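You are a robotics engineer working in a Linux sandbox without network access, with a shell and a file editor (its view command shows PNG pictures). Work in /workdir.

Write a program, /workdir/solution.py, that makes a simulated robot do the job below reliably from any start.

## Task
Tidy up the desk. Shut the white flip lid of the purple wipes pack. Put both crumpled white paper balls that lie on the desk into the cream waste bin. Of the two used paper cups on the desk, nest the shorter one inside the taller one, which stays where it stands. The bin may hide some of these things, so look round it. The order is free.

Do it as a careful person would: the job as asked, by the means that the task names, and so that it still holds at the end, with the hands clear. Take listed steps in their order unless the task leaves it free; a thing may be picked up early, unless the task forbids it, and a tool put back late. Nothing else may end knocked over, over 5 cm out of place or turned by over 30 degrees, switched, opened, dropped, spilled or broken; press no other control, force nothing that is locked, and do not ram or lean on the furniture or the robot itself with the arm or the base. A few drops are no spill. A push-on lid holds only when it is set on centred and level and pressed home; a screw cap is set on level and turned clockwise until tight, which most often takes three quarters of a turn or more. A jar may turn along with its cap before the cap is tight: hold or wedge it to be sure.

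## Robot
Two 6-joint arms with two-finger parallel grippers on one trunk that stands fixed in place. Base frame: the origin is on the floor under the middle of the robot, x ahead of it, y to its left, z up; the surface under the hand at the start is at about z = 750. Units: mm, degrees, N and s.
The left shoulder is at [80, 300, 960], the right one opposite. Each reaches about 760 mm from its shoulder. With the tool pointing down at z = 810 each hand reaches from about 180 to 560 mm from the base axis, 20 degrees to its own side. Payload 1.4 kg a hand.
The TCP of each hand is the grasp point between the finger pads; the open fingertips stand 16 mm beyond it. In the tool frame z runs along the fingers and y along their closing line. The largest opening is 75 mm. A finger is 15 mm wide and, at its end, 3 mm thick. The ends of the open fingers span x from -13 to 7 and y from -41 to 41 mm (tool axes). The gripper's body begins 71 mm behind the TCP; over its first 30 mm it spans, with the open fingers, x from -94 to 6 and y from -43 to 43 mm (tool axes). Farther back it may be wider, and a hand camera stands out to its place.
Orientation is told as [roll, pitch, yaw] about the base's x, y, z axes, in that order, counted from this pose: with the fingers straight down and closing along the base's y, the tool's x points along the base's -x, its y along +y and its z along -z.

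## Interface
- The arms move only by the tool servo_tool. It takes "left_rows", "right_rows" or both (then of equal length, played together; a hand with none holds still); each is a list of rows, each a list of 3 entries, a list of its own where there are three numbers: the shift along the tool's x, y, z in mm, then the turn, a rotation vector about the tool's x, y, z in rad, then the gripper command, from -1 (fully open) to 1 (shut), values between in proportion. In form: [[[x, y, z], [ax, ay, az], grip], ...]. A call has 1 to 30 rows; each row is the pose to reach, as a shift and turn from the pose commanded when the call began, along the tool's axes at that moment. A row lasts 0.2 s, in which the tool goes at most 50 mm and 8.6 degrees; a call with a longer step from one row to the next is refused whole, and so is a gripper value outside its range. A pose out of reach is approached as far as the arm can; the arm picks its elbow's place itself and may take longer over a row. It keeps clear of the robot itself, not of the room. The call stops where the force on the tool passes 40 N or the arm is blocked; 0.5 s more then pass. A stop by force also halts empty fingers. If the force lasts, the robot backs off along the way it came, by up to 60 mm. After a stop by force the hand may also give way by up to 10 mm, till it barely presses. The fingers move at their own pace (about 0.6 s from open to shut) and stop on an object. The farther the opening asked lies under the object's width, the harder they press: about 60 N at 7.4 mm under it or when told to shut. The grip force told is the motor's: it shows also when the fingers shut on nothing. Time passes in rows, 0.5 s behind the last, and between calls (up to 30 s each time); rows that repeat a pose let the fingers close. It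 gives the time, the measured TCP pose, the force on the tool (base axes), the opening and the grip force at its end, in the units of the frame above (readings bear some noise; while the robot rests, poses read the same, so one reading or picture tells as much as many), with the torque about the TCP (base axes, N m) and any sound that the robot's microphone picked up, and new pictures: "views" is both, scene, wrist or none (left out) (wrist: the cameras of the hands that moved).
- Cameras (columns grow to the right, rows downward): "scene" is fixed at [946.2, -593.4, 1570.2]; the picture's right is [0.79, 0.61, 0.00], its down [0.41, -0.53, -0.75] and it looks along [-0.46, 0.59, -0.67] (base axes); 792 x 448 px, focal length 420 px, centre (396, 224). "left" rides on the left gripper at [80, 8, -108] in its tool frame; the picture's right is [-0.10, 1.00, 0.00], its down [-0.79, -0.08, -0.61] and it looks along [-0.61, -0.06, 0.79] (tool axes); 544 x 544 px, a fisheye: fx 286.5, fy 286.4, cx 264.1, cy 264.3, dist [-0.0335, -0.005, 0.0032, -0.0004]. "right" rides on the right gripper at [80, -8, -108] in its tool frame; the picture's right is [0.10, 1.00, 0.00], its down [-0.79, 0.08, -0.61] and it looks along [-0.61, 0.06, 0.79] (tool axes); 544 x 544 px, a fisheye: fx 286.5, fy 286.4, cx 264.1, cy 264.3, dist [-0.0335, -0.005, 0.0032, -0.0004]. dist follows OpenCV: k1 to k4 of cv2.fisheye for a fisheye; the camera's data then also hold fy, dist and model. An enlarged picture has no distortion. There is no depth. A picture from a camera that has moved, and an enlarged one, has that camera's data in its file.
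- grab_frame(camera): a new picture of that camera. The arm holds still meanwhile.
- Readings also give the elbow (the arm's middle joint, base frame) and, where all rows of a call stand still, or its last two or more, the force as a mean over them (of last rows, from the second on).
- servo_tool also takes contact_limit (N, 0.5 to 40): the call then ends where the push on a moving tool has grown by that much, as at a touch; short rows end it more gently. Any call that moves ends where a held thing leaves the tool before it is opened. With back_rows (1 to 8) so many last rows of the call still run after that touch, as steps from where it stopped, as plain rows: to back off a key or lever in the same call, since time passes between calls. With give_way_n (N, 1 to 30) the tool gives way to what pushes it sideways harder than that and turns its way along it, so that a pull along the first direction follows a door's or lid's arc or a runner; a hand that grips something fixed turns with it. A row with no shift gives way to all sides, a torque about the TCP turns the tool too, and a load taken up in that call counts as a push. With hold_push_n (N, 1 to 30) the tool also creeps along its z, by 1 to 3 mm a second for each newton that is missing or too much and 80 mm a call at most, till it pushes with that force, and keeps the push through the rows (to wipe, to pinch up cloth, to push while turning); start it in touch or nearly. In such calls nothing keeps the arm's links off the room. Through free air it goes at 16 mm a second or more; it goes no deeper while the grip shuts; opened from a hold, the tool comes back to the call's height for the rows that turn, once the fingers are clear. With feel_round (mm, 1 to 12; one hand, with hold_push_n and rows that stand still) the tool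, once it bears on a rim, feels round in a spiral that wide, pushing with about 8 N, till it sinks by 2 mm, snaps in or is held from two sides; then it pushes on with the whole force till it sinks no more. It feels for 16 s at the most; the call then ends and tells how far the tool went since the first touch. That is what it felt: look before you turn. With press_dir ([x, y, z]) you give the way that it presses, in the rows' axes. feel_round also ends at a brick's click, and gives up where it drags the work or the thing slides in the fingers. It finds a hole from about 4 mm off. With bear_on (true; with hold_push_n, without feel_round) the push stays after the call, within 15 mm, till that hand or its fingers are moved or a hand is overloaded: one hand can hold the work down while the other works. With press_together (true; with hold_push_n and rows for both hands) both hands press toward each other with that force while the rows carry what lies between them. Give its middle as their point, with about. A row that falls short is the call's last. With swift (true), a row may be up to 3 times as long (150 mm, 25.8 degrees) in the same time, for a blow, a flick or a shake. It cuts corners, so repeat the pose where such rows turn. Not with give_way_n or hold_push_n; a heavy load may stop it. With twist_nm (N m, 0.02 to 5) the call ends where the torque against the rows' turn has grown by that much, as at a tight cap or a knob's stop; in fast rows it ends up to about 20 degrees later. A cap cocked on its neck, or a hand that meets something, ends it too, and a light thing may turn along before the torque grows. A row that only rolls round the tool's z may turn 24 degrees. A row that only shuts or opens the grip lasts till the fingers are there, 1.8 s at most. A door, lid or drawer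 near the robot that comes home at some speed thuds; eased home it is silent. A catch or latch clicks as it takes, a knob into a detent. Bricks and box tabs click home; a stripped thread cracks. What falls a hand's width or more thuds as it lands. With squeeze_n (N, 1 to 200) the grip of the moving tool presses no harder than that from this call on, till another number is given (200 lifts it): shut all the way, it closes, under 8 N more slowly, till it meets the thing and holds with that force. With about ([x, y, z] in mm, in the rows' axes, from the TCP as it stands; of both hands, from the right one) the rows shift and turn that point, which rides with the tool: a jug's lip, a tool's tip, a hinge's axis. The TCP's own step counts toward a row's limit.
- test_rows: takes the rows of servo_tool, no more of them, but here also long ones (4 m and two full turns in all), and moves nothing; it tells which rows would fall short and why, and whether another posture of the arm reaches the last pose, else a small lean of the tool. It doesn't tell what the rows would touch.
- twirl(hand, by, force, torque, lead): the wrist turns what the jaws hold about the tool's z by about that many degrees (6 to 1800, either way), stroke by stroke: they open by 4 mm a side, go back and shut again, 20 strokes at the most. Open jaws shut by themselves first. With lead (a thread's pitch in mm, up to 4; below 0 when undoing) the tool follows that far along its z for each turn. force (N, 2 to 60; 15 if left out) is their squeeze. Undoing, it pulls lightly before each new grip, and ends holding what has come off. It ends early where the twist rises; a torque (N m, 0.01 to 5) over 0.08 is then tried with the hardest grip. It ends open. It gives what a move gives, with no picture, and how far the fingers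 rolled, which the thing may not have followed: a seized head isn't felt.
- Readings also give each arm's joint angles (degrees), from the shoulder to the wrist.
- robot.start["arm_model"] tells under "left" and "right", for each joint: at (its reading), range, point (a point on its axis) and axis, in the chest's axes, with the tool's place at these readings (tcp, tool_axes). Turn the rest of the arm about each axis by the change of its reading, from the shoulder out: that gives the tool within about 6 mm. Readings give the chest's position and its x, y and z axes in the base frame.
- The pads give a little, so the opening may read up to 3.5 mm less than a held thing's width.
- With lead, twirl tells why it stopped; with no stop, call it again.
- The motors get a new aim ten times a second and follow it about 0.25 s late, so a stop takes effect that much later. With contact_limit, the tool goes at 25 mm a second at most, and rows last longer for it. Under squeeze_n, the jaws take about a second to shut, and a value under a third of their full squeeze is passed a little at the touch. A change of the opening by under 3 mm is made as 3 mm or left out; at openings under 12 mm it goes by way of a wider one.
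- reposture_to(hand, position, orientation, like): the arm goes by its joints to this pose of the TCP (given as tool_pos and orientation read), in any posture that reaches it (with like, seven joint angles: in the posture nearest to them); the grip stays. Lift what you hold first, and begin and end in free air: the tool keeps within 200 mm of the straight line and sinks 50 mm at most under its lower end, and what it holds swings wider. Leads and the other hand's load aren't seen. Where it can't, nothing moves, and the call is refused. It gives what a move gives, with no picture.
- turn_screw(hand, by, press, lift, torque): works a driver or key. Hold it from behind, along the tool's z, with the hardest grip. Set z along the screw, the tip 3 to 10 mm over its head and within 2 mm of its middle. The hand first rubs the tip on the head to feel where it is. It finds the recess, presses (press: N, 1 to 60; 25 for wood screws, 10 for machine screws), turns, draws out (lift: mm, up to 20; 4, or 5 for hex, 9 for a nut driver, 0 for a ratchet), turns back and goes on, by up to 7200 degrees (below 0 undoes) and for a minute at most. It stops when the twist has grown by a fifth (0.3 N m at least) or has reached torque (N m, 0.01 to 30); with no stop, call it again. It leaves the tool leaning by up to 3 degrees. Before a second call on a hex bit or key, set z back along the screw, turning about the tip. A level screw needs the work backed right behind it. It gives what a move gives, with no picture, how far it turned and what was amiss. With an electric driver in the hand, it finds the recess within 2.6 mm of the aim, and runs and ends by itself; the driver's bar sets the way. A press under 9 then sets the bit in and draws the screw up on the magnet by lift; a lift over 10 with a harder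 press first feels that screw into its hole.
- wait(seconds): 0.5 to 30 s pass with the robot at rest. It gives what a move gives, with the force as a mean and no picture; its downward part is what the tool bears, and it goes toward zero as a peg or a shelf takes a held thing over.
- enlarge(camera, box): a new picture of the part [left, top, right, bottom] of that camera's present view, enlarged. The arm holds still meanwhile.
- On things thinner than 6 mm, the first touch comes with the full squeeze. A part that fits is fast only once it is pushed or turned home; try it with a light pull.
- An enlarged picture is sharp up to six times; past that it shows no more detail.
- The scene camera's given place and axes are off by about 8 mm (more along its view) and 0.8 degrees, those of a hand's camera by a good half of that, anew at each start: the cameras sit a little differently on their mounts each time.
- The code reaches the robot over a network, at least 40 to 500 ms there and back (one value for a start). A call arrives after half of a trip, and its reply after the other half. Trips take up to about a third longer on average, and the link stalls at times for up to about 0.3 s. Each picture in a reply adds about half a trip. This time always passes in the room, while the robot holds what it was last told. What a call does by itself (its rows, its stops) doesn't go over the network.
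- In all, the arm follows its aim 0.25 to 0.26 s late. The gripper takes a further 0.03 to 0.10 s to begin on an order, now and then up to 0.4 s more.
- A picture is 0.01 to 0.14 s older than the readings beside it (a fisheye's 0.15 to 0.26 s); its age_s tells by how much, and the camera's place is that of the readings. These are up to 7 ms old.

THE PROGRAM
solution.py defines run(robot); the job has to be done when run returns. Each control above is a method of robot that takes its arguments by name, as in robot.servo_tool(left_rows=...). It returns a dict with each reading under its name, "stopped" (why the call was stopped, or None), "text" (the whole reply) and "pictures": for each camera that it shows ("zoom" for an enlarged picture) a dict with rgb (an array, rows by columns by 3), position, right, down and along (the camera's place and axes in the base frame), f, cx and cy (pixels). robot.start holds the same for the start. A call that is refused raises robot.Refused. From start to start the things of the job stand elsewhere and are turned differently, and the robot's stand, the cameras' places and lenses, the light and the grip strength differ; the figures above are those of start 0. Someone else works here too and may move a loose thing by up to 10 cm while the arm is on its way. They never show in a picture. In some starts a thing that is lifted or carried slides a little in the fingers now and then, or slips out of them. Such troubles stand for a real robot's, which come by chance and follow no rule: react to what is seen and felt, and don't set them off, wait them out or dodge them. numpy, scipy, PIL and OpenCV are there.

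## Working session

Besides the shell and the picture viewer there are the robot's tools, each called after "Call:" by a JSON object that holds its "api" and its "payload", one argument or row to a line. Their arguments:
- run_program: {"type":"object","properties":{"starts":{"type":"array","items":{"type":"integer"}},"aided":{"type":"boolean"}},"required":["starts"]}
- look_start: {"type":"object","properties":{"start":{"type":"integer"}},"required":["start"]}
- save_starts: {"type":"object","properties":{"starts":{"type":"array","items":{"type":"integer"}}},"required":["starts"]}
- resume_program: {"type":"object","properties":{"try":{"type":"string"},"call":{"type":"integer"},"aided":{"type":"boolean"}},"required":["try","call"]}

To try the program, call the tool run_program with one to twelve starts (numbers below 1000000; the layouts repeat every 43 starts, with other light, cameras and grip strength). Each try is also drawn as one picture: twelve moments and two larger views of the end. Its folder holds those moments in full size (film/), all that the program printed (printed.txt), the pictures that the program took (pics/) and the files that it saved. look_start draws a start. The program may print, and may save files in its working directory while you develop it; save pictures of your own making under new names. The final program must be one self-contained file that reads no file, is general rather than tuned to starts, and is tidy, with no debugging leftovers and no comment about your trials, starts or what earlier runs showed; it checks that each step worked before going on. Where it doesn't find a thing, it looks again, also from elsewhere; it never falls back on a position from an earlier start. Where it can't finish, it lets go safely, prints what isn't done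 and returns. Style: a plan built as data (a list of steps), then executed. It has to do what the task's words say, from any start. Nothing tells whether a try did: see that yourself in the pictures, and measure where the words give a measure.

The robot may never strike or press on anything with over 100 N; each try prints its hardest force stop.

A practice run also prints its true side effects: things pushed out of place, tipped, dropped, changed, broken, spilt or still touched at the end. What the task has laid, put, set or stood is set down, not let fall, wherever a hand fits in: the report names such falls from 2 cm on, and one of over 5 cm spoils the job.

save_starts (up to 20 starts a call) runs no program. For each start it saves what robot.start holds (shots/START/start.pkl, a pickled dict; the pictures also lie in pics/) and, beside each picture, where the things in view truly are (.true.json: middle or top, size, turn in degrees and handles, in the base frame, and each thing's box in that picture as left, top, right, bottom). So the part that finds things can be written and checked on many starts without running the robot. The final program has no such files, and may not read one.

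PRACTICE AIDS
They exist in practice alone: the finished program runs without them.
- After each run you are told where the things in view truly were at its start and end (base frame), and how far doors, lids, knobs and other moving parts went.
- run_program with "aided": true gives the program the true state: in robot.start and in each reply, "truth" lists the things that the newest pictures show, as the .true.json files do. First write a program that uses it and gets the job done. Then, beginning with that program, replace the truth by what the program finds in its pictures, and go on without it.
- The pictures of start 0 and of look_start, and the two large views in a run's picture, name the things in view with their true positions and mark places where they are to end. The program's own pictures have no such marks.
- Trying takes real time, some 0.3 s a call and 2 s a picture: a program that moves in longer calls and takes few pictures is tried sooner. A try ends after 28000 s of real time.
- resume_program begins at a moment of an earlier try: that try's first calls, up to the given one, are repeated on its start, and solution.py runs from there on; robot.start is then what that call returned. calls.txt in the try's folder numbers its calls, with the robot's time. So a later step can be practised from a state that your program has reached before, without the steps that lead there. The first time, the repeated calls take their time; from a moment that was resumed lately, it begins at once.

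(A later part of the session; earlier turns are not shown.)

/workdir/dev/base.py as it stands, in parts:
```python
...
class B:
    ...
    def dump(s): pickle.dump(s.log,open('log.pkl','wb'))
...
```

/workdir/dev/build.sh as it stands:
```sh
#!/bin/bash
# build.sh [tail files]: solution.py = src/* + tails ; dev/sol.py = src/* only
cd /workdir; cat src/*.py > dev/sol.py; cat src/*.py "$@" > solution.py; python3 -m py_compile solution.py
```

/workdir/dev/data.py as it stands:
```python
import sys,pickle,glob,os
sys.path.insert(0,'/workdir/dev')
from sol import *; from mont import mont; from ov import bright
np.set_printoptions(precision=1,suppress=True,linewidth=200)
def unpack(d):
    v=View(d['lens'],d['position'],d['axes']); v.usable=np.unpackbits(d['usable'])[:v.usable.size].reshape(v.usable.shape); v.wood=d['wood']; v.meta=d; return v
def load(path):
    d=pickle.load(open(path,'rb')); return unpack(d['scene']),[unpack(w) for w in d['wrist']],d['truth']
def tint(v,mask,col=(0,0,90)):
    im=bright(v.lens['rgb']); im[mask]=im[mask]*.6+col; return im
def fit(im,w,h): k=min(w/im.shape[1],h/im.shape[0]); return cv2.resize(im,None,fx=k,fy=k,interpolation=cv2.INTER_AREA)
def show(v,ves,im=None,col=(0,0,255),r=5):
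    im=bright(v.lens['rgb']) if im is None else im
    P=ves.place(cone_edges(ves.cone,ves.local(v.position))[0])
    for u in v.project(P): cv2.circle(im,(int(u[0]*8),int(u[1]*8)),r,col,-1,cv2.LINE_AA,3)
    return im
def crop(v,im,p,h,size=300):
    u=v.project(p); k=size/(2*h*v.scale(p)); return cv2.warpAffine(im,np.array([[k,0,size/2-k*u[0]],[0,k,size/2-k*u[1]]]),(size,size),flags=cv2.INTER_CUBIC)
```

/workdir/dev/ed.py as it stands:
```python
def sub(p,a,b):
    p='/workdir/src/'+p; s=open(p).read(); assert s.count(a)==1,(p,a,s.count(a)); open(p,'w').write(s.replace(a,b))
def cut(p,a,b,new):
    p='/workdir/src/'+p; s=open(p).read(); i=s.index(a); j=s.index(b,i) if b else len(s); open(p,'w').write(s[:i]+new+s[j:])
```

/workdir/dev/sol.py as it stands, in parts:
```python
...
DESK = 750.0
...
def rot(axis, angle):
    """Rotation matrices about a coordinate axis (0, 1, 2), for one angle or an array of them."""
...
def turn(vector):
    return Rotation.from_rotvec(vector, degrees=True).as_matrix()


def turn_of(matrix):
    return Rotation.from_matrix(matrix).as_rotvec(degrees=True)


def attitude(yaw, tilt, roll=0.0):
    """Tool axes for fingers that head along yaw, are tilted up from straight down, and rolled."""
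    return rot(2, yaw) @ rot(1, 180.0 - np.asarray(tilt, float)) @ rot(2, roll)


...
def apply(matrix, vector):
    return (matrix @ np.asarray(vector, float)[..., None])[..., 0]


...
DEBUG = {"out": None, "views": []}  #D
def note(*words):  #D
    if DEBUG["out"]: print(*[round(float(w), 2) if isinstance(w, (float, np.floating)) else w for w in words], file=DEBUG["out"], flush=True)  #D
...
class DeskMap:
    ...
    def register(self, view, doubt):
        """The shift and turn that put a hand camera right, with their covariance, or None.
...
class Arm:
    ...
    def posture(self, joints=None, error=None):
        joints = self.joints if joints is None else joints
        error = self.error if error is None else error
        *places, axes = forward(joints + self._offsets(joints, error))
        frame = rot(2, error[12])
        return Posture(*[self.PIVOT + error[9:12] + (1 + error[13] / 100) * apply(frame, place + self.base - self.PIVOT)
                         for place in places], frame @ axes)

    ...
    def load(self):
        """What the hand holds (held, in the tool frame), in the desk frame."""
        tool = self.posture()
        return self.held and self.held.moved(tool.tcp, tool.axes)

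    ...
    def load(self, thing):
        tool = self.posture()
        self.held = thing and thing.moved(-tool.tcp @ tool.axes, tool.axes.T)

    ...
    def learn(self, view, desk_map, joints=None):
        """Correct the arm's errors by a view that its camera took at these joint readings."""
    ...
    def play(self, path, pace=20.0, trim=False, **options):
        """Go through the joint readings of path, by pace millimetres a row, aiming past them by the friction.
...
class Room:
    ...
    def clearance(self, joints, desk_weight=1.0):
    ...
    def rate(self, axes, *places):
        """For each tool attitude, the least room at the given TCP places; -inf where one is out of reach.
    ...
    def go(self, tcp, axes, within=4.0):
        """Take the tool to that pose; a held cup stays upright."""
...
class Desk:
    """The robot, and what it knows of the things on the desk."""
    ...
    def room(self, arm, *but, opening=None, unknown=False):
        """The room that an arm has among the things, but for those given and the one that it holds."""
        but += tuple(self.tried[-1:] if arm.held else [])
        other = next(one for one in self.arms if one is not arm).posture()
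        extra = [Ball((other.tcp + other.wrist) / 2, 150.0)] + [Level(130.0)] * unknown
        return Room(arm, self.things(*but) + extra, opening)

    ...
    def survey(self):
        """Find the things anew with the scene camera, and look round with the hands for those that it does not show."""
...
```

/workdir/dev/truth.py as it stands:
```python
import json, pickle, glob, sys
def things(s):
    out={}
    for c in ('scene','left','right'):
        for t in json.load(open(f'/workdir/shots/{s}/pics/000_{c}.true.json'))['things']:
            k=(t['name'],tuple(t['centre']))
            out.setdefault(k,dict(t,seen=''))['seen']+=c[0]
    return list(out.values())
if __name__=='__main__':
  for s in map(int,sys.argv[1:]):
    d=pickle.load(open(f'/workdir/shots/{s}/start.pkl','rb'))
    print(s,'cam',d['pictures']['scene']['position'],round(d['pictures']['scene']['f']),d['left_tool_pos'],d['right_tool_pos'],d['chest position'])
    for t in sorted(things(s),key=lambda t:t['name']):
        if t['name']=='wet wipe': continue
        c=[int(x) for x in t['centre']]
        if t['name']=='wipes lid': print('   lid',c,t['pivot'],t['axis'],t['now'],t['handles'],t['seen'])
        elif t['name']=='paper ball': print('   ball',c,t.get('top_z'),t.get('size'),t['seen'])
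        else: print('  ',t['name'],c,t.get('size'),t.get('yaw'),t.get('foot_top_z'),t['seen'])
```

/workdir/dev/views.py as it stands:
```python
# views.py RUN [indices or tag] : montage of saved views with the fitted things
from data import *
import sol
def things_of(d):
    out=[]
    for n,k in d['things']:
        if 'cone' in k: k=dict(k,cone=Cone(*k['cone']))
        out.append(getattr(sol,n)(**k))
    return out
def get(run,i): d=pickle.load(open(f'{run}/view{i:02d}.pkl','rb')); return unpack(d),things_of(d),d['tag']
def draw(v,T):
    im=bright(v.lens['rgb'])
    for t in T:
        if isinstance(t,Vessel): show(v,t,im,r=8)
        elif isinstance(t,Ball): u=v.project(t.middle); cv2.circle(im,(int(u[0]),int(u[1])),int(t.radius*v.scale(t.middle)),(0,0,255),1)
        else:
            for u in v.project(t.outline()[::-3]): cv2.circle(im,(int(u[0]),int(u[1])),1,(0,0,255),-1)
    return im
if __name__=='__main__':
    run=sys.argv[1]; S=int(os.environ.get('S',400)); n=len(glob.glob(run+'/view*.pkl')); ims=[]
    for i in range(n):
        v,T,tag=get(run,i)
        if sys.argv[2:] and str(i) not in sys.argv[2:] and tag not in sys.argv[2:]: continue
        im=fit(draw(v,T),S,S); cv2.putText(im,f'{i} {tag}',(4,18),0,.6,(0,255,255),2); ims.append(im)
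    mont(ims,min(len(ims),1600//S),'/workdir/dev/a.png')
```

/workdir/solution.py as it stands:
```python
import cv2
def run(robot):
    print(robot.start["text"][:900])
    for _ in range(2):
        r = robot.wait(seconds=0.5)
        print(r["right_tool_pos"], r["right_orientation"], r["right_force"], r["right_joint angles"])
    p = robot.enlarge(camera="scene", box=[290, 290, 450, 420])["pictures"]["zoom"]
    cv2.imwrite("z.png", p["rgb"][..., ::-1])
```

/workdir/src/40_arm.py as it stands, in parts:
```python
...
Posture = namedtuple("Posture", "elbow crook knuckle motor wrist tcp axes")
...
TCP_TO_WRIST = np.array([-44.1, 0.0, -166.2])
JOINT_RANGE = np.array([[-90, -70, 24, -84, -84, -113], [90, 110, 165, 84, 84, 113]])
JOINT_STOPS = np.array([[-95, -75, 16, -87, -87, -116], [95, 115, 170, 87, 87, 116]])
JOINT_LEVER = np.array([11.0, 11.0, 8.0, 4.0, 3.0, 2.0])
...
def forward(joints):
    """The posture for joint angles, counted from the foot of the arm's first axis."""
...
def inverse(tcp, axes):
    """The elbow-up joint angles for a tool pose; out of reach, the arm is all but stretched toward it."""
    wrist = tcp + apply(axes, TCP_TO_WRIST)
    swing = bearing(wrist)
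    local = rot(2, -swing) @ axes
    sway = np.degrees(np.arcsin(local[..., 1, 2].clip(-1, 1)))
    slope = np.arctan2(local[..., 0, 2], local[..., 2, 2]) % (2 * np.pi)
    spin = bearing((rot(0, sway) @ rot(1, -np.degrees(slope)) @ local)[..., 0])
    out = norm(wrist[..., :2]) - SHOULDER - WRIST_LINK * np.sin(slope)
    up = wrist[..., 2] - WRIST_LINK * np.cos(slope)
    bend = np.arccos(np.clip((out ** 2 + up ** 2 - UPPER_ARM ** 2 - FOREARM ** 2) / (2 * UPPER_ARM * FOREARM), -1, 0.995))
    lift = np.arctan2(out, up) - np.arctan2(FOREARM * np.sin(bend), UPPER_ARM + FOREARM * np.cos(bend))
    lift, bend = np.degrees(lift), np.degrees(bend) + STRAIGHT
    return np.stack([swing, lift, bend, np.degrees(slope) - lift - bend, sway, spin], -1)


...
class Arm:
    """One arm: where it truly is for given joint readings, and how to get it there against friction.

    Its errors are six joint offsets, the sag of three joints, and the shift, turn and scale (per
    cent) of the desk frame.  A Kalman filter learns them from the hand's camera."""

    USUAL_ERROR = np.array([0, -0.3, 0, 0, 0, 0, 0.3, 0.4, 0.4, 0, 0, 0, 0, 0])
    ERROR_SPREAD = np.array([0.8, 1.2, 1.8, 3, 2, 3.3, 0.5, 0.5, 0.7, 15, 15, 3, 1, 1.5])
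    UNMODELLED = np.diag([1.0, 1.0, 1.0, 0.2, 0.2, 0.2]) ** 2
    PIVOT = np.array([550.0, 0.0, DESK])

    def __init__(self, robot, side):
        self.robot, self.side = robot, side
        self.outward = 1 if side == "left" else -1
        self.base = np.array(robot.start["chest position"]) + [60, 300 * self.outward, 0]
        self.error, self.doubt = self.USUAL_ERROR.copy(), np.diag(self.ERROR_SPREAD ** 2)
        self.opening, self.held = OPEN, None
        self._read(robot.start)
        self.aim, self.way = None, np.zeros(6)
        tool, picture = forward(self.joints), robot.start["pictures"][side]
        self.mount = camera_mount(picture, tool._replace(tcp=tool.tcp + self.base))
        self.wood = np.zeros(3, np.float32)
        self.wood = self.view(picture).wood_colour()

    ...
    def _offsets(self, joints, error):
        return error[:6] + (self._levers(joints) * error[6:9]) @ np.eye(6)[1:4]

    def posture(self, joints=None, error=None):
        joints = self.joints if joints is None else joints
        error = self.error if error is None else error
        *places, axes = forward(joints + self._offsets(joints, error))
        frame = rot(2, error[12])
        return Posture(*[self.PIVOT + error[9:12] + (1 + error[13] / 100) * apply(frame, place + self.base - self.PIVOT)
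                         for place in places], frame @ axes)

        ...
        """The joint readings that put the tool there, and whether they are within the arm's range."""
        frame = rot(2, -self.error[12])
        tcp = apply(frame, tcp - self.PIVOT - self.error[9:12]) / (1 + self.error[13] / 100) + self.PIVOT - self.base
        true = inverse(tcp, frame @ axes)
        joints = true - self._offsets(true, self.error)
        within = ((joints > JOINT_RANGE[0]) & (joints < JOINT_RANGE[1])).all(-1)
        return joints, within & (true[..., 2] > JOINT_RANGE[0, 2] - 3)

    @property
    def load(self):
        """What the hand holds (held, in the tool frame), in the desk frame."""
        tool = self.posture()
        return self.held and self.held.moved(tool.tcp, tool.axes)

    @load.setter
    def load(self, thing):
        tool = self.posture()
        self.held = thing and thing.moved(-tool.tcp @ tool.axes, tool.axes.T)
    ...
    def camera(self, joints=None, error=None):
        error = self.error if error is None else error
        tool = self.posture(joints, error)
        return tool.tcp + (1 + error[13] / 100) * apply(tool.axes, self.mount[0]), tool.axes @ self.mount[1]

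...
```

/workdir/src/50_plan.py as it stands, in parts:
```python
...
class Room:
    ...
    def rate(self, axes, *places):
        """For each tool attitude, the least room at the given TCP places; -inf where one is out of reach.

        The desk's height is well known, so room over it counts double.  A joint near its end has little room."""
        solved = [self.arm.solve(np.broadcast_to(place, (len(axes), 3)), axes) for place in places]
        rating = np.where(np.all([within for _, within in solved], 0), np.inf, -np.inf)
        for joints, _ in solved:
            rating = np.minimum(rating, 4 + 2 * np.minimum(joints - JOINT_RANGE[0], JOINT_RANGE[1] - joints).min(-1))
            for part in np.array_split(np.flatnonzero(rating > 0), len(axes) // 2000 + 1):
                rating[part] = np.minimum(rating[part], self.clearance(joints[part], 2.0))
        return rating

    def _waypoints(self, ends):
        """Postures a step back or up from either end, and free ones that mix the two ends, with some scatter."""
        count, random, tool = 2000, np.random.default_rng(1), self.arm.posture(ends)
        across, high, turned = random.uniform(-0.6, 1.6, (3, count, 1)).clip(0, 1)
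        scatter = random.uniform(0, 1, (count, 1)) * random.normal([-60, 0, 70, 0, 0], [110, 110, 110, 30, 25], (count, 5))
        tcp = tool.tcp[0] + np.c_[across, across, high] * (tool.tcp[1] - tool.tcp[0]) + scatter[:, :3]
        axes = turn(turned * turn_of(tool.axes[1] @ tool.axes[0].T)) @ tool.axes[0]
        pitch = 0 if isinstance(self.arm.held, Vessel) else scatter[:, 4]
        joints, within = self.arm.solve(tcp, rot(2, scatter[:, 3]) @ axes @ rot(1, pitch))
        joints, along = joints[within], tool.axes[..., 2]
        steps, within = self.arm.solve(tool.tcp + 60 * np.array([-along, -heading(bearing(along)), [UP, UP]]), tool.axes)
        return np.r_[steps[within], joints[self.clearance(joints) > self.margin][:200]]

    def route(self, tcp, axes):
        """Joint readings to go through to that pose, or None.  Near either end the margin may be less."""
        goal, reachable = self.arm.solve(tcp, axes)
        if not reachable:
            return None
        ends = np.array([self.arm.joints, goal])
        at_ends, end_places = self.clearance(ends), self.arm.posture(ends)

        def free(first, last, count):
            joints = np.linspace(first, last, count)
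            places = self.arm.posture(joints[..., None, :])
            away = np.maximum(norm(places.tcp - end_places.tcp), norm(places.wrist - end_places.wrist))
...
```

View /workdir/dev/a.png

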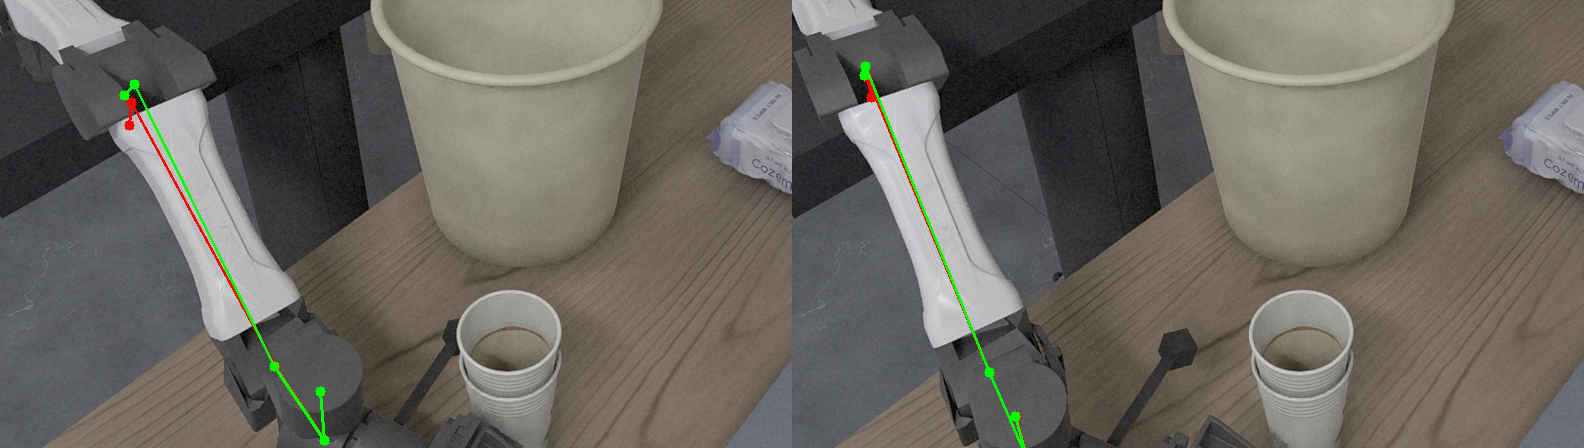

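```bash
cd /workdir/dev; cat > t31.py <<'E'
from views import *
out={}
for run in sorted(glob.glob('../runs/01[5-8]_start*')+glob.glob('../runs/021_start*')):
    for i in range(0,5):
        try: d=pickle.load(open(f'{run}/view{i:02d}.pkl','rb'))
        except Exception: break
        if d['tag']=='round' and d['position'][1]<0:
            l=d['lens']; A=np.c_[l['right'],l['down'],l['along']]
            out[run.split('start')[1]]=round(float(turn_of(d['axes']@A.T)[1]),1); break
print(out)
E
python3 t31.py
cat > tail_reach.py <<'E'


def run(robot):
    DEBUG["out"]=open('out.txt','w')
    desk=Desk(robot); desk.survey(); arm=desk.arms[1]; rows=[]
    def measure():
        view=arm.view(); found=desk.map.register(view, np.diag([12,5,8,.8,.8,.8])**2)
        if found:
            c,cov=found; rows.append((arm.joints.copy(), view.position+c[:3], turn(c[3:])@view.axes, cov))
            note(arm.joints, c, np.sqrt(np.diag(cov)))
        else: note(arm.joints, None)
        return view
    for x,y,h,yaw,tilt in [(450,-380,190,25,25),(330,-340,200,-20,5),(480,-450,200,0,60),(400,-420,230,40,45)]:
        p,a=np.array([x,y,DESK+h]),attitude(yaw,tilt); room=desk.room(arm)
        if room.rate(a[None],p)[0]>15: room.go(p,a); arm.learn(measure(),desk.map)
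    note(arm.error)
    for swing,h,slope in ((-14,175,150),(-10,190,130)):
        first=True
        for bend in (90,70,58,50,43,37,32,28,24,20,17):
            lifts=np.arange(20,100,.25); J=np.array([[swing,l,bend,slope-l-bend,25,0] for l in lifts]); j=J[np.abs(arm.posture(J).tcp[:,2]-DESK-h).argmin()]
            if desk.room(arm).clearance(j)<15 or j[3]>86: continue
            P=arm.posture(j)
            if first: desk.room(arm).go(P.tcp,P.axes); first=False
            arm.play([j],pace=10); measure()
    pickle.dump((rows,arm.mount,arm.base,arm.error),open('rows.pkl','wb'))
E
bash build.sh dev/tail_reach.py
```

```text
{'0': 3.2, '2': -1.0, '4': -0.0, '10': -0.3, '11': -0.3, '12': -1.6, '13': -1.0, '14': -0.9, '15': -1.8, '3': -2.1, '5': -1.7, '6': 0.8, '7': -1.8, '16': -2.8, '18': -0.4, '19': 3.2, '20': 2.8, '21': -0.5, '22': 3.1, '1': -2.4, '17': -2.6, '30': -2.3, '8': -2.5, '9': -4.0}
```

Call:
{"api": "run_program", "payload": {
  "starts": [9,0,22,16],
  "aided": true
}}

```text
start 9: the program crashed; ended at 90 s after 54 calls; force stops 0; side effects: none; picture: runs/034_start9/film.png
truly, at the start (base frame, mm): wipes lid middle [710.0, 204.0, 845.0], turned to 100.0 degrees (shut 0.0, open 150.0); paper ball middle [772.0, -298.0, 773.0]; waste bin middle [503.0, -56.0, 878.0], turned 67.0 degrees; paper ball middle [537.0, 205.0, 768.0]; used paper cup middle [535.0, -347.0, 799.0], turned -23.0 degrees; tall used paper cup middle [687.0, -276.0, 808.0], turned 22.0 degrees; wet wipe middle [710.0, 170.0, 799.0], its own corners [[642.0, 132.0, 798.0], [643.0, 203.0, 802.0], [778.0, 203.0, 802.0], [777.0, 132.0, 798.0]], 36% lying open; wet wipes pack middle [710.0, 170.0, 781.0], turned -90.0 degrees
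truly, at the end (base frame, mm): wipes lid middle [710.0, 204.0, 845.0], turned to 100.0 degrees (shut 0.0, open 150.0); paper ball middle [772.0, -298.0, 773.0]; waste bin middle [503.0, -56.0, 878.0], turned 67.0 degrees; paper ball middle [537.0, 205.0, 768.0]; used paper cup middle [535.0, -347.0, 799.0], turned -23.0 degrees; tall used paper cup middle [687.0, -276.0, 808.0], turned 22.0 degrees; charging plug middle [715.0, -469.0, 754.0], turned 90.0 degrees; drinking bottle middle [905.0, -385.0, 845.0], turned -90.0 degrees; bottle cap middle [905.0, -387.0, 940.0], turned -90.0 degrees
truly, parts that move: wipes lid turns from 0 (shut) to 150 (open) degrees: 100 at the start, 100 to 100 on the way, 100 at the end; small notebook cover turns from 0 (shut) to 175 (open) degrees: -0 at the start, -0 to -0 on the way, -0 at the end; earbud case lid turns from 0 (shut) to 105 (open) degrees: -0 at the start, -0 to -0 on the way, -0 at the end; forward arrow key slides from 0 (shut) to 1 (open) mm: -0 at the start, -0 to -0 on the way, -0 at the end; down arrow key slides from 0 (shut) to 1 (open) mm: -0 at the start, -0 to -0 on the way, -0 at the end; end key slides from 0 (shut) to 1 (open) mm: -0 at the start, -0 to -0 on the way, -0 at the end; up arrow key slides from 0 (shut) to 1 (open) mm: -0 at the start, -0 to -0 on the way, -0 at the end
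Traceback (most recent call last):
  File "solution.py", line 1778, in run
    if first: desk.room(arm).go(P.tcp,P.axes); first=False
              ~~~~~~~~~~~~~~~~~^^^^^^^^^^^^^^
  File "solution.py", line 1150, in go
    self.arm.move(route[-1:], within=within)
    ~~~~~~~~~~~~~^^^^^^^^^^^^^^^^^^^^^^^^^^^
  File "solution.py", line 1050, in move
    raise Failed(f"the {self.side} arm was held up: {stopped or 'it lags behind'}")
<run_path>.Failed: the right arm was held up: stopped in row 7 (right hand): the arm was blocked; the commanded pose is now the measured one

start 0: the program ran to its end; ended at 112 s after 78 calls; force stops 0; side effects: none; picture: runs/034_start0/film.png
truly, at the start (base frame, mm): wipes lid middle [660.0, 204.0, 845.0], turned to 100.0 degrees (shut 0.0, open 150.0); paper ball middle [722.0, -298.0, 773.0]; waste bin middle [477.0, -80.0, 878.0], turned 95.0 degrees; paper ball middle [487.0, 205.0, 768.0]; used paper cup middle [481.0, -304.0, 799.0], turned 2.0 degrees; tall used paper cup middle [674.0, -156.0, 808.0], turned 152.0 degrees; wet wipe middle [660.0, 170.0, 799.0], its own corners [[592.0, 132.0, 798.0], [593.0, 203.0, 802.0], [728.0, 203.0, 802.0], [727.0, 132.0, 798.0]], 36% lying open; wet wipes pack middle [660.0, 170.0, 781.0], turned -90.0 degrees
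truly, at the end (base frame, mm): wipes lid middle [660.0, 204.0, 845.0], turned to 100.0 degrees (shut 0.0, open 150.0); paper ball middle [722.0, -298.0, 773.0]; waste bin middle [477.0, -80.0, 878.0], turned 95.0 degrees; paper ball middle [487.0, 205.0, 768.0]; tall used paper cup middle [674.0, -156.0, 808.0], turned 152.0 degrees; bottle cap middle [855.0, -387.0, 940.0], turned -90.0 degrees; drinking bottle middle [855.0, -385.0, 845.0], turned -90.0 degrees; charging plug middle [665.0, -469.0, 754.0], turned 90.0 degrees; forward arrow key middle [871.0, -170.0, 766.0], slid to -0.0 (shut 0.0, open 1.0); end key middle [889.0, -171.0, 766.0], slid to -0.0 (shut 0.0, open 1.0); down arrow key middle [871.0, -151.0, 766.0], slid to -0.0 (shut 0.0, open 1.0); page down key middle [907.0, -171.0, 766.0], slid to -0.0 (shut 0.0, open 1.0); up arrow key middle [871.0, -132.0, 766.0], slid to -0.0 (shut 0.0, open 1.0); second shift key middle [889.0, -140.0, 766.0], slid to -0.0 (shut 0.0, open 1.0); charging cable middle [827.0, -578.0, 759.0]; page up key middle [925.0, -170.0, 766.0], slid to -0.0 (shut 0.0, open 1.0)
truly, parts that move: wipes lid turns from 0 (shut) to 150 (open) degrees: 100 at the start, 100 to 100 on the way, 100 at the end; small notebook cover turns from 0 (shut) to 175 (open) degrees: -0 at the start, -0 to -0 on the way, -0 at the end; earbud case lid turns from 0 (shut) to 105 (open) degrees: -0 at the start, -0 to -0 on the way, -0 at the end; ctrl key slides from 0 (shut) to 1 (open) mm: -0 at the start, -0 to -0 on the way, -0 at the end; forward arrow key slides from 0 (shut) to 1 (open) mm: -0 at the start, -0 to -0 on the way, -0 at the end; down arrow key slides from 0 (shut) to 1 (open) mm: -0 at the start, -0 to -0 on the way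, -0 at the end; end key slides from 0 (shut) to 1 (open) mm: -0 at the start, -0 to -0 on the way, -0 at the end; up arrow key slides from 0 (shut) to 1 (open) mm: -0 at the start, -0 to -0 on the way, -0 at the end

start 22: the program ran to its end; ended at 95 s after 79 calls; force stops 1, the hardest at 40 N; side effects: none; picture: runs/034_start22/film.png
truly, at the start (base frame, mm): wipes lid middle [660.0, 154.0, 845.0], turned to 100.0 degrees (shut 0.0, open 150.0); paper ball middle [722.0, -348.0, 773.0]; waste bin middle [513.0, -130.0, 878.0], turned 8.0 degrees; paper ball middle [487.0, 155.0, 768.0]; used paper cup middle [612.0, -410.0, 799.0], turned 22.0 degrees; tall used paper cup middle [720.0, -250.0, 808.0], turned -90.0 degrees; binned tissue middle [498.0, -137.0, 765.0], its own corners [[470.0, -183.0, 795.0], [563.0, -208.0, 760.0], [512.0, -92.0, 786.0], [437.0, -78.0, 754.0]], 72% lying open; wet wipe middle [660.0, 120.0, 799.0], its own corners [[592.0, 82.0, 798.0], [593.0, 153.0, 802.0], [728.0, 153.0, 802.0], [727.0, 82.0, 798.0]], 36% lying open; wet wipes pack middle [660.0, 120.0, 781.0], turned -90.0 degrees; charging plug middle [665.0, -519.0, 754.0], turned 90.0 degrees
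truly, at the end (base frame, mm): wipes lid middle [660.0, 154.0, 845.0], turned to 100.0 degrees (shut 0.0, open 150.0); paper ball middle [722.0, -348.0, 773.0]; waste bin middle [513.0, -130.0, 878.0], turned 8.0 degrees; paper ball middle [487.0, 155.0, 768.0]; used paper cup middle [612.0, -410.0, 799.0], turned 22.0 degrees; tall used paper cup middle [720.0, -250.0, 808.0], turned -90.0 degrees; bottle cap middle [855.0, -437.0, 940.0], turned -90.0 degrees; drinking bottle middle [855.0, -435.0, 845.0], turned -90.0 degrees; charging plug middle [665.0, -519.0, 754.0], turned 90.0 degrees; forward arrow key middle [871.0, -220.0, 766.0], slid to -0.0 (shut 0.0, open 1.0); down arrow key middle [871.0, -201.0, 766.0], slid to -0.0 (shut 0.0, open 1.0); end key middle [889.0, -221.0, 766.0], slid to -0.0 (shut 0.0, open 1.0); up arrow key middle [871.0, -182.0, 766.0], slid to -0.0 (shut 0.0, open 1.0); page down key middle [907.0, -221.0, 766.0], slid to -0.0 (shut 0.0, open 1.0); second shift key middle [889.0, -190.0, 766.0], slid to -0.0 (shut 0.0, open 1.0); back arrow key middle [870.0, -163.0, 766.0], slid to -0.0 (shut 0.0, open 1.0)
truly, parts that move: wipes lid turns from 0 (shut) to 150 (open) degrees: 100 at the start, 100 to 100 on the way, 100 at the end; small notebook cover turns from 0 (shut) to 175 (open) degrees: -0 at the start, -0 to -0 on the way, -0 at the end; earbud case lid turns from 0 (shut) to 105 (open) degrees: -0 at the start, -0 to -0 on the way, -0 at the end; forward arrow key slides from 0 (shut) to 1 (open) mm: -0 at the start, -0 to -0 on the way, -0 at the end; down arrow key slides from 0 (shut) to 1 (open) mm: -0 at the start, -0 to -0 on the way, -0 at the end; end key slides from 0 (shut) to 1 (open) mm: -0 at the start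, -0 to -0 on the way, -0 at the end; up arrow key slides from 0 (shut) to 1 (open) mm: -0 at the start, -0 to -0 on the way, -0 at the end; back arrow key slides from 0 (shut) to 1 (open) mm: -0 at the start, -0 to -0 on the way, -0 at the end

start 16: the program ran to its end; ended at 133 s after 78 calls; force stops 0; side effects: none; picture: runs/034_start16/film.png
truly, at the start (base frame, mm): wipes lid middle [660.0, 204.0, 845.0], turned to 100.0 degrees (shut 0.0, open 150.0); paper ball middle [722.0, -298.0, 773.0]; waste bin middle [480.0, -50.0, 878.0], turned -90.0 degrees; paper ball middle [487.0, 205.0, 768.0]; used paper cup middle [488.0, -231.0, 799.0], turned -18.0 degrees; tall used paper cup middle [701.0, -155.0, 808.0], turned 53.0 degrees; wet wipe middle [660.0, 170.0, 799.0], its own corners [[592.0, 132.0, 798.0], [593.0, 203.0, 802.0], [728.0, 203.0, 802.0], [727.0, 132.0, 798.0]], 36% lying open; binned tissue middle [475.0, -35.0, 765.0], its own corners [[433.0, 0.0, 795.0], [396.0, -88.0, 760.0], [518.0, -54.0, 786.0], [542.0, 19.0, 754.0]], 72% lying open; wet wipes pack middle [660.0, 170.0, 781.0], turned -90.0 degrees; charging plug middle [665.0, -469.0, 754.0], turned 90.0 degrees
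truly, at the end (base frame, mm): wipes lid middle [660.0, 204.0, 845.0], turned to 100.0 degrees (shut 0.0, open 150.0); paper ball middle [722.0, -298.0, 773.0]; waste bin middle [480.0, -50.0, 878.0], turned -90.0 degrees; paper ball middle [487.0, 205.0, 768.0]; used paper cup middle [488.0, -231.0, 799.0], turned -18.0 degrees; tall used paper cup middle [701.0, -155.0, 808.0], turned 53.0 degrees; bottle cap middle [855.0, -387.0, 940.0], turned -90.0 degrees; drinking bottle middle [855.0, -385.0, 845.0], turned -90.0 degrees; charging plug middle [665.0, -469.0, 754.0], turned 90.0 degrees; forward arrow key middle [871.0, -170.0, 766.0], slid to -0.0 (shut 0.0, open 1.0); end key middle [889.0, -171.0, 766.0], slid to -0.0 (shut 0.0, open 1.0); down arrow key middle [871.0, -151.0, 766.0], slid to -0.0 (shut 0.0, open 1.0); page down key middle [907.0, -171.0, 766.0], slid to -0.0 (shut 0.0, open 1.0); charging cable middle [827.0, -578.0, 759.0]; up arrow key middle [871.0, -132.0, 766.0], slid to -0.0 (shut 0.0, open 1.0); second shift key middle [889.0, -140.0, 766.0], slid to -0.0 (shut 0.0, open 1.0)
truly, parts that move: wipes lid turns from 0 (shut) to 150 (open) degrees: 100 at the start, 100 to 100 on the way, 100 at the end; small notebook cover turns from 0 (shut) to 175 (open) degrees: -0 at the start, -0 to -0 on the way, -0 at the end; earbud case lid turns from 0 (shut) to 105 (open) degrees: -0 at the start, -0 to -0 on the way, -0 at the end; ctrl key slides from 0 (shut) to 1 (open) mm: -0 at the start, -0 to -0 on the way, -0 at the end; fn key slides from 0 (shut) to 1 (open) mm: -0 at the start, -0 to -0 on the way, -0 at the end; forward arrow key slides from 0 (shut) to 1 (open) mm: -0 at the start, -0 to -0 on the way, -0 at the end;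 down arrow key slides from 0 (shut) to 1 (open) mm: -0 at the start, -0 to -0 on the way, -0 at the end; end key slides from 0 (shut) to 1 (open) mm: -0 at the start, -0 to -0 on the way, -0 at the end
```

```bash
cd /workdir; for s in 9 0 22 16; do echo "-- $s"; sed -n '/^survey/,$p' runs/034_start$s/out.txt | tail -n +2 | sed 's/\] \[[^]]*\]$/]/' | tr -s ' ' | cut -c1-100; done
```

```text
-- 9
[-13.8 23.4 86.8 55.3 16.9 -39. ] [ 0.2 -1.5 0.1 -0.1 -0.3 -0.1]
[-9.4 11.2 99.8 68.9 1. 7.4] [-0.3 -0.8 -2.8 0.1 -0.1 0.2]
[-25.3 10.4 119.5 -2.6 23.7 -15.9] [-0.3 4.9 -2. 0. -0.2 -0.1]
[-31. 12.6 96.7 57.8 43.5 -66.6] [ 1.3 -1.5 -1.1 -0.1 0. 0.4]
[ 0.1 -0.5 -1.5 -4.2 -1.7 2.6 0.8 0.6 0.1 -24.1 2.4 -0. -0.4 -0. ]
[-14.2 28. 89.9 32.2 25.1 -0.1] [-0.1 1.8 1.8 -0.1 0.1 0.1]
[-14. 40.3 70.1 39.6 25. 0.1] [-0.1 0.7 2.2 -0.2 0.1 -0.1]
[-13.9 46.9 58.8 44.3 25. 0. ] [-0.7 0.3 0.3 -0.1 -0.1 -0.2]
[-14.1 51.3 50.7 48. 24.9 0. ] [-0.8 0.7 0.9 -0.1 -0.1 0.1]
[-14. 55.3 42.9 51.3 25.1 0. ] [-1.6 0.7 1.2 -0.2 -0.1 -0.1]
[-13.8 60. 34.7 56. 24.8 0. ] [-4.3 0.9 -0.9 -0. 0.2 -0.1]
[-14. 62.7 29.7 58.6 24.8 0. ] [-4.2 1.9 1.9 -0.3 -0.6 0.1]
[-14. 65.7 25.5 60.7 24.8 0. ] [-6.6 3.1 2.9 -0.4 -1.3 0.1]
[-14.1 66. 22.7 59.8 25.2 -0.2] [-13.9 4.4 -2.9 -0.1 -0.5 0.1]
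[-13.9 66.7 21.5 61.5 25.1 0.2] [-21.4 4.9 -7.2 -0.2 -0.3 -0.1]
[-14.1 68.2 18.5 63.4 25.1 0. ] [-21. 6.8 -6. -0.2 0. 0. ]
-- 0
[-14.4 14.2 98. 45.4 15.2 -36.3] [-0.2 -0. 0.4 -0. -0.2 -0.1]
[ -9.5 2.7 107.9 62. -0.6 10.5] [-0.5 0.1 -1.5 0.3 -0.2 0.1]
[-27.6 2.2 127.3 -9.7 23.6 -14.5] [ 2.7 2.1 -2.7 0.6 -0.4 0. ]
[-33.9 4.2 104.8 52.4 42.5 -67.3] [ 0.1 -0.3 -0.6 0.1 -0.3 0.1]
[ 0.1 -0.9 0.6 2.1 -0. 0.3 0.3 0.5 0.4 16.3 1.5 -2.1 0.4 1. ]
[-14.1 25.9 89.8 34.5 24.9 0.1] [-0.1 0.8 0.4 -0.2 0.1 0.2]
[-13.9 38.7 69.8 41.5 25. 0. ] [-1. -0.2 -0.9 -0.2 -0. -0. ]
[-14.2 45.7 57.8 46.5 25. -0.2] [-1.4 1.2 -1.2 -0.2 0. 0.2]
[-13.9 50. 50.1 49.8 25. 0. ] [-2.1 -0.6 -1.1 -0.2 0.2 -0.1]
[-14.1 54.5 42.7 52.8 25. 0. ] [-3.3 0.9 -2.9 -0.2 0.1 0.2]
[-13.9 56.5 38.5 54.3 25. 0.2] [-3.9 -0.7 -2.5 -0.2 -0. -0.1]
[-14.1 59. 34. 56.8 25.1 0.2] [-4.6 1.4 -3. -0.3 0.1 0.1]
[-13.9 61.3 29.2 59.4 25. 0. ] [-6.4 0.1 -2.6 -0.3 -0.2 -0.1]
[-14.2 63.5 25.4 61.2 25. -0.2] [-9. 2.9 -4.1 -0.2 -0.3 0.2]
[-13.9 63.8 24.5 61.2 25. -0.1] [-10.5 0.9 -5.2 -0.2 0. -0. ]
[-14.1 66.1 21.7 64.2 24.9 0. ] [-13.1 3.6 -5.9 -0.2 0.1 0. ]
[-9.9 28.8 90.2 10.9 25. 0.1] [ 0.1 -1.7 -0.7 -0.3 -0. -0.2]
[-10.2 41. 70.6 18.3 25. 0. ] [-0.4 1.2 -2.4 -0.2 -0.2 0. ]
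[-9.9 47.7 58.7 23.4 25. 0. ] [-1.9 0.1 -2.3 -0.5 -0.1 -0.4]
[-10.1 52.4 50.5 27. 25. -0.1] [-1.9 0.1 -2. -0.2 -0.1 -0.1]
[-9.9 56.6 42.6 30.7 25. 0.1] [-4.2 1.6 -0.5 -0.8 -0.1 -0.8]
[-10.1 59.3 37.8 32.7 25. 0. ] [-5.1 3.5 -1.3 -0.8 0.1 -0.7]
[-9.9 61.6 33.1 35. 25. 0. ] [-6. 0.4 -1.7 -0.6 0. -0.6]
[-10.1 63.9 29.7 36.9 25. -0.1] [-7.5 3.4 -1. -0.8 0. -0.5]
[-9.9 65.8 25.2 39.4 25. 0.1] [-11.7 1. -5.7 -0.5 0.7 -0.5]
[-10.1 67.3 22.9 39.6 25. 0. ] [-13. 2.8 -5.3 -0.4 0.1 -0.3]
[-9.9 68.5 23. 41.4 25.1 -0.1] [-13.5 -0.1 -5.7 -0.2 -0. -0.3]
-- 22
[-13.4 17.2 94.4 45.3 16. -35.5] [-0.3 -0.6 0.4 0.2 0.2 -0.1]
[ -8.1 5.9 104.8 61.5 -0.3 11.5] [ 0.2 -1.9 4.3 0.5 0.7 0.2]
[-25.4 4.6 125.4 -11.1 22.3 -13.1] [ 1.8 4.2 -2.5 0.3 -0.3 -0.2]
[-31.5 6.2 103.6 49. 42.5 -64.3] [-0.4 -0.7 -8.1 0.3 -1.1 0.3]
[ 0.1 -0.6 0. 2.8 -0.8 0.4 0.4 0.7 0.3 0.5 -1.5 -1.5 0.2 1.4]
[-14. 25.4 89.9 34.5 25.1 0.1] [-0.3 -0.8 0.7 -0. 0.2 0. ]
[-13.9 38.7 69.7 41.5 24.9 -0.1] [-0.2 -0.6 0.1 0.1 0.1 0.1]
[-14.1 45.2 58.8 45.8 25. -0.1] [-0.7 2.9 -1.1 -0.2 -0.2 0.1]
[-13.9 49.7 50.5 49.7 25. 0. ] [-1.3 0.5 -1.9 -0. -0.2 0.1]
[-14.2 53.5 43.7 52.8 25. 0. ] [-1.1 2.7 -1.6 0. -0. 0.4]
[-13.9 56.6 38.2 55.1 25. 0.1] [-2. 0.7 -0.8 -0. 0.1 0.1]
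[-14.2 59.6 32.2 58.3 25.1 0. ] [-4.5 4.1 -3.4 0. 0.3 0.3]
[-13.9 61.1 29.9 59.4 24.9 0. ] [-5.4 2.5 -3.3 -0. 0.3 -0. ]
[-14.2 63.2 25.3 61.2 24.9 0. ] [-10.2 5.6 -7.6 0.2 1. 0.3]
[-13.9 64.4 25.5 62.8 24.9 0. ] [-10.6 3.5 -1.9 -0.2 -0.7 -0. ]
[-14. 65.8 25.7 63.5 24.9 0.1] [-9.2 3.7 -0.8 -0.5 -1. 0.1]
 anchor [ 0. -0.7 -0.3 0. 0. -0.1]
[-9.9 28.5 90.1 11.5 25. 0.1] [ 0.7 -0.7 -4.4 0.3 -0.4 0.1]
[-10.2 41.1 69.9 19. 25. 0. ] [ 0.2 1.7 -2.4 0.3 -0.3 0.3]
[-10. 48. 57.8 24.3 25.1 0. ] [ 0.2 0.1 -1.7 0.1 -0.3 0.1]
[-9.9 51.8 51. 26.9 24.9 -0.1] [-0.9 1.2 -0.6 0. 0.1 -0.2]
[-10.1 56.2 43.1 30.6 25.1 0. ] [-2.3 5.6 -1.2 -0.3 0.1 -0.2]
[-9.8 59.4 36.9 33.6 24.9 0.1] [-3.2 0.3 -2.8 0.2 0.2 -0.1]
[-10.1 61.6 32.4 36. 25. 0.1] [-4.9 5.4 -2.7 -0.1 0. 0. ]
[-9.9 63.2 30.1 36.8 25.1 0.1] [-5.5 2.2 -3.5 0.1 -0.1 0. ]
[-10.1 65.3 26.7 38.2 25.1 0. ] [-8.4 3.1 -5.1 0.3 0.2 0.3]
[-9.9 65.6 25.8 38.7 24.9 0. ] [-9.7 3.6 -3.3 -0.1 -0.1 -0.1]
[-10.1 67.8 25.3 40.9 24.9 -0.1] [-13.2 5.9 -11. 0.3 0.5 0.1]
-- 16
[-15. 21.6 88.6 53. 16.6 -37.3] [ 0.2 -0.3 -0.1 0.1 -0. -0. ]
[-10.9 9.3 100.6 67.9 -0. 9. ] [ 0.1 -0.9 -1.9 0.2 -0.2 0.3]
[-26.8 9.4 119.7 -3.1 24.2 -14. ] [ 1.1 2.7 -1.1 0.7 -0.1 0.1]
[-32.6 11.6 96.4 58.4 43. -66. ] [ 0.6 0.1 -0.9 0. -0.2 0.2]
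[ 0.2 -0.6 -0.4 -2.8 -0.9 0.1 0.4 0.5 0.2 -14.1 6.2 -0.8 -0.2 -0.4]
[-14.1 27. 90.1 33. 25.2 -0.2] [-0.7 -1.2 0.8 -0.1 0. -0.1]
[-14.1 39.5 70.1 40.4 25.2 -0.2] [-1.1 -0.4 0.6 -0.2 0. -0.2]
[-14. 46.5 58.4 45. 25.2 -0.2] [-1.5 -0.9 -0.8 -0.1 0. -0.2]
[-14. 51.1 50.2 48.8 25.2 -0.2] [-1.8 -0.7 -0.8 -0.2 -0.1 -0.2]
[-14.1 55.2 42.4 52.4 25.2 -0.2] [-2. 0.1 -0.6 -0.2 0. -0.1]
[-14. 58.3 36.2 55.3 25.2 -0.2] [-3. -0.5 -1.3 -0.1 0. -0.2]
[-14. 60.7 32. 57. 25.2 -0.2] [-3.9 -0.8 -1.6 -0.1 0.2 -0.2]
[-14. 63.5 26.7 59.8 25.2 -0.2] [-6.5 0.6 -4.9 0. 0.6 -0.2]
[-14. 65.1 24.1 61.4 25.2 -0.1] [-7. 0.5 -3.2 -0.2 0.2 -0.1]
[-14. 67.8 20.2 63.4 25.2 -0.1] [-9. 1.2 -4.4 -0. 0.5 -0. ]
[-14. 68.2 19.7 63.8 25.2 -0.1] [-8.7 0.7 -3. -0.1 0.4 -0. ]
[-9.9 30.9 90. 8.9 25. -0.2] [ 0. -2.5 -1. 0. -0.1 -0.1]
[-10. 43.1 70.3 16.6 25. -0.1] [-0.4 -0.8 -0.5 0. -0.1 -0.1]
[-10.1 49.9 58.4 21.8 25. 0. ] [-1.2 1.7 -1.3 -0.3 -0.2 -0.2]
[-9.8 54. 50.9 25.1 25. 0.2] [-2. -0.6 -1.2 -0.4 -0.3 -0.6]
[-10.1 58.3 42.4 29.4 25. -0.1] [-1.7 0.8 -2.1 -0.2 -0.1 -0.1]
[-9.9 61.2 37. 31.6 25. 0. ] [-4.3 2.2 -2. -0.7 -0.3 -0.8]
[-10.1 65.7 28.6 36.2 25. 0. ] [-6.3 2.4 -5.5 -0.3 0.5 -0.3]
[-9.9 67.5 23.7 36.5 25. 0.1] [-11.8 7.5 -3.8 -1.3 0.7 -1.5]
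[-10.2 66.9 27.6 36.1 25.1 0. ] [-7. 2.4 -3.7 -0.1 -0.2 0.1]
[-9.9 69.3 22.4 38.8 25. 0. ] [-8.8 0.1 -5.4 -0.1 0.2 -0.3]
[-10.1 70.3 18.2 40.6 24.9 0. ] [-8.5 10.3 0. -1.6 -0.1 -1.3]
```

```bash
cd /workdir/dev; python3 - <<'E'
from ed import *
sub('40_arm.py','[[-90, -70, 24, -84','[[-90, -70, 25, -84')
sub('40_arm.py','[[-95, -75, 16, -87','[[-95, -75, 18, -87')
sub('40_arm.py','-1, 0.995))','-1, 0.983))')
sub('40_arm.py','''    Its errors are six joint offsets, the sag of three joints, and the shift, turn and scale (per
    cent) of the desk frame.  A Kalman filter learns them from the hand's camera."""''','''    Its errors are six joint offsets, the sag of three joints, and the shift, turn and scale (per
    cent) of the desk frame.  A Kalman filter learns them from the hand's camera.  The readings are
    calibrated so that the offsets do not move the TCP in the posture in which the arm begins."""''')
sub('40_arm.py','0.5, 0.5, 0.7, 15, 15, 3, 1, 1.5]','0.5, 0.5, 0.7, 12, 12, 4, 1, 1.5]')
sub('40_arm.py','''        self.aim, self.way = None, np.zeros(6)
        tool, picture''','''        self.home, self.aim, self.way = self.joints, None, np.zeros(6)
        tool, picture''')
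cut('40_arm.py','    def posture(self','    @property\n    def load','''    def _calibration(self, error):
        return forward(self.home).tcp - forward(self.home + self._offsets(self.home, error)).tcp

    def posture(self, joints=None, error=None):
        joints = self.joints if joints is None else joints
        error = self.error if error is None else error
        *places, axes = forward(joints + self._offsets(joints, error))
        places = np.array(places) + self._calibration(error)
        places[:2] = forward(inverse(places[-1], axes))[:2]
        frame = rot(2, error[12])
        places = self.PIVOT + error[9:12] + (1 + error[13] / 100) * (places + self.base - self.PIVOT) @ frame.T
        return Posture(*places, frame @ axes)

    def solve(self, tcp, axes):
        """The joint readings that put the tool there, and how many degrees the joints then have to spare."""
        frame = rot(2, -self.error[12])
        tcp = apply(frame, tcp - self.PIVOT - self.error[9:12]) / (1 + self.error[13] / 100) + self.PIVOT - self.base
        true = inverse(tcp, frame @ axes)
        plain = inverse(forward(true).tcp - self._calibration(self.error), frame @ axes)
        each = np.array([true, plain, plain - self._offsets(plain, self.error)])
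        return each[-1], np.minimum(each - JOINT_RANGE[0], JOINT_RANGE[1] - each).min((0, -1))

''')
sub('50_plan.py','''        rating = np.where(np.all([within for _, within in solved], 0), np.inf, -np.inf)
        for joints, _ in solved:
            rating = np.minimum(rating, 4 + 2 * np.minimum(joints - JOINT_RANGE[0], JOINT_RANGE[1] - joints).min(-1))
''','''        spare = np.min([spare for _, spare in solved], 0)
        rating = np.where(spare > 0, 4 + 2 * spare, -np.inf)
        for joints, _ in solved:
''')
sub('50_plan.py','''        joints, within = self.arm.solve(tcp, rot(2, scatter[:, 3]) @ axes @ rot(1, pitch))
        joints, along = joints[within], tool.axes[..., 2]
        steps, within = ''','''        joints, spare = self.arm.solve(tcp, rot(2, scatter[:, 3]) @ axes @ rot(1, pitch))
        joints, along = joints[spare > 0], tool.axes[..., 2]
        steps, spare = ''')
sub('50_plan.py','steps[within]','steps[spare > 0]')
sub('50_plan.py','''        goal, reachable = self.arm.solve(tcp, axes)
        if not reachable:''','''        goal, spare = self.arm.solve(tcp, axes)
        if spare <= 0:''')
E
bash build.sh; cat > t32.py <<'E'
from t_plan import *
L,Rr=desk.arms
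for s in (0,22,16):
    rows,mount,base,err=pickle.load(open(f'../runs/034_start{s}/rows.pkl','rb')); Rr.mount=mount; Rr.base=base
    def res(e,rows):
        out=[]
        for j,p,A,cov in rows:
            q,B=Rr.camera(j,e); out.append(np.linalg.solve(np.linalg.cholesky(cov+Rr.UNMODELLED),np.r_[p-q,turn_of(A@B.T)]))
        return np.r_[np.concatenate(out),(e-Rr.USUAL_ERROR)/Rr.ERROR_SPREAD]
    f=least_squares(res,Rr.USUAL_ERROR.copy(),args=(rows[:4],)); Rr.error=f.x; print(s,f.x,Rr._calibration(f.x))
    print('  ',[(round(j[2]),round(float(Rr.solve(*Rr.posture(j)[-2:])[1])),round(float((p-Rr.camera(j)[0])[0]))) for j,p,A,cov in rows[4:15]])
E
python3 t32.py; python3 t_plan.py 1 2 5 8 9 10 17 18 19 20 30
```

```text
0 [ 0.2 -1.3  0.6  2.6  0.   0.4  0.1  0.5  0.5  4.3  3.  -0.   0.4  1.3] [13.8 -1.6 -5.5]
   [(90, 47, 0), (70, 39, -1), (58, 27, -2), (50, 18, -3), (43, 7, -4), (38, -1, -4), (34, -1, -5), (29, -1, -7), (25, -1, -10), (24, -1, -11), (22, -1, -14)]
22 [  0.3  -1.3   0.9   2.8  -0.7   0.3   0.2   0.6   0.2 -11.2  -2.4   0.8   0.    1.9] [17.2  0.1 -3.9]
   [(90, 46, -1), (70, 38, -1), (59, 27, -2), (50, 16, -3), (44, 5, -3), (38, -1, -4), (32, -1, -7), (30, -1, -8), (25, -1, -13), (26, -1, -13), (26, -1, -12)]
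16 [ 0.1 -1.2  0.2 -2.7 -0.9  0.2  0.1  0.4  0.4 -2.1  5.1 -0.1  0.1 -0.2] [-10.5   1.6  -2.5]
   [(90, 51, -1), (70, 44, -2), (58, 33, -2), (50, 25, -3), (42, 17, -3), (36, 11, -4), (32, 7, -5), (27, 2, -8), (24, -1, -9), (20, -1, -11), (20, -1, -10)]
1 near  15(d0 y-9 t5 r0) lid  23(d0 y-10 t40 r0) far  -1(d0 y18 t49 r22)  -1(d0 y18 t49 r22) cup  32(d38 y-45 t66 r0)  32(d38 y-45 t66 r0)
2 near  15(d0 y-9 t5 r0) lid  23(d0 y-10 t38 r0) far  10(d0 y27 t53 r11)  10(d0 y27 t53 r11) cup  29(d38 y40 t66 r0)  29(d38 y40 t66 r0)
5 near  15(d0 y-9 t5 r0) lid  25(d0 y-30 t50 r0) far  14(d-7 y9 t57 r-12)  14(d-7 y9 t57 r-12) cup  13(d22 y-20 t76 r0)  13(d22 y-20 t76 r0)
8 near  15(d0 y-9 t5 r0) lid  23(d0 y-10 t40 r0) far  24(d0 y9 t49 r0)  24(d0 y9 t49 r0) cup   4(d38 y20 t68 r0)   4(d38 y20 t68 r0)
9 near  15(d0 y-9 t5 r0) lid  25(d0 y-30 t50 r0) far -13(d0 y0 t61 r-13) -13(d0 y0 t61 r-13) cup  30(d38 y-5 t64 r0)  30(d38 y-5 t64 r0)
10 near  15(d0 y-9 t5 r0) lid  25(d0 y-30 t50 r0) far  -7(d-7 y9 t57 r0)  14(d-7 y9 t57 r-12) cup  23(d38 y7 t66 r0)  23(d38 y7 t66 r0)
17 near  15(d0 y-9 t5 r0) lid  25(d0 y-30 t50 r0) far   9(d-14 y18 t61 r25)   9(d-14 y18 t61 r25) cup  31(d38 y-7 t56 r0)  31(d38 y-7 t56 r0)
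18 near  15(d0 y-9 t5 r0) lid  25(d0 y-30 t50 r0) far   7(d-14 y-18 t57 r0)  14(d-7 y0 t57 r-12) cup  24(d38 y-2 t68 r0)  24(d38 y-2 t68 r0)
19 near  15(d0 y-9 t5 r0) lid  25(d0 y-30 t50 r0) far   3(d-14 y-9 t57 r0)  14(d-7 y9 t57 r-12) cup  12(d22 y2 t76 r0)  12(d22 y2 t76 r0)
20 near  15(d0 y-9 t5 r0) lid  25(d0 y-30 t50 r0) far   9(d-14 y18 t57 r0)  14(d-7 y9 t57 r-12) cup  15(d33 y5 t70 r0)  15(d33 y5 t70 r0)
30 near  15(d0 y-9 t5 r0) lid  25(d0 y-30 t50 r0) far  10(d-14 y18 t61 r25)  10(d-14 y18 t61 r25) cup  35(d38 y-12 t66 r0)  35(d38 y-12 t66 r0)
1.6753473281860352
```

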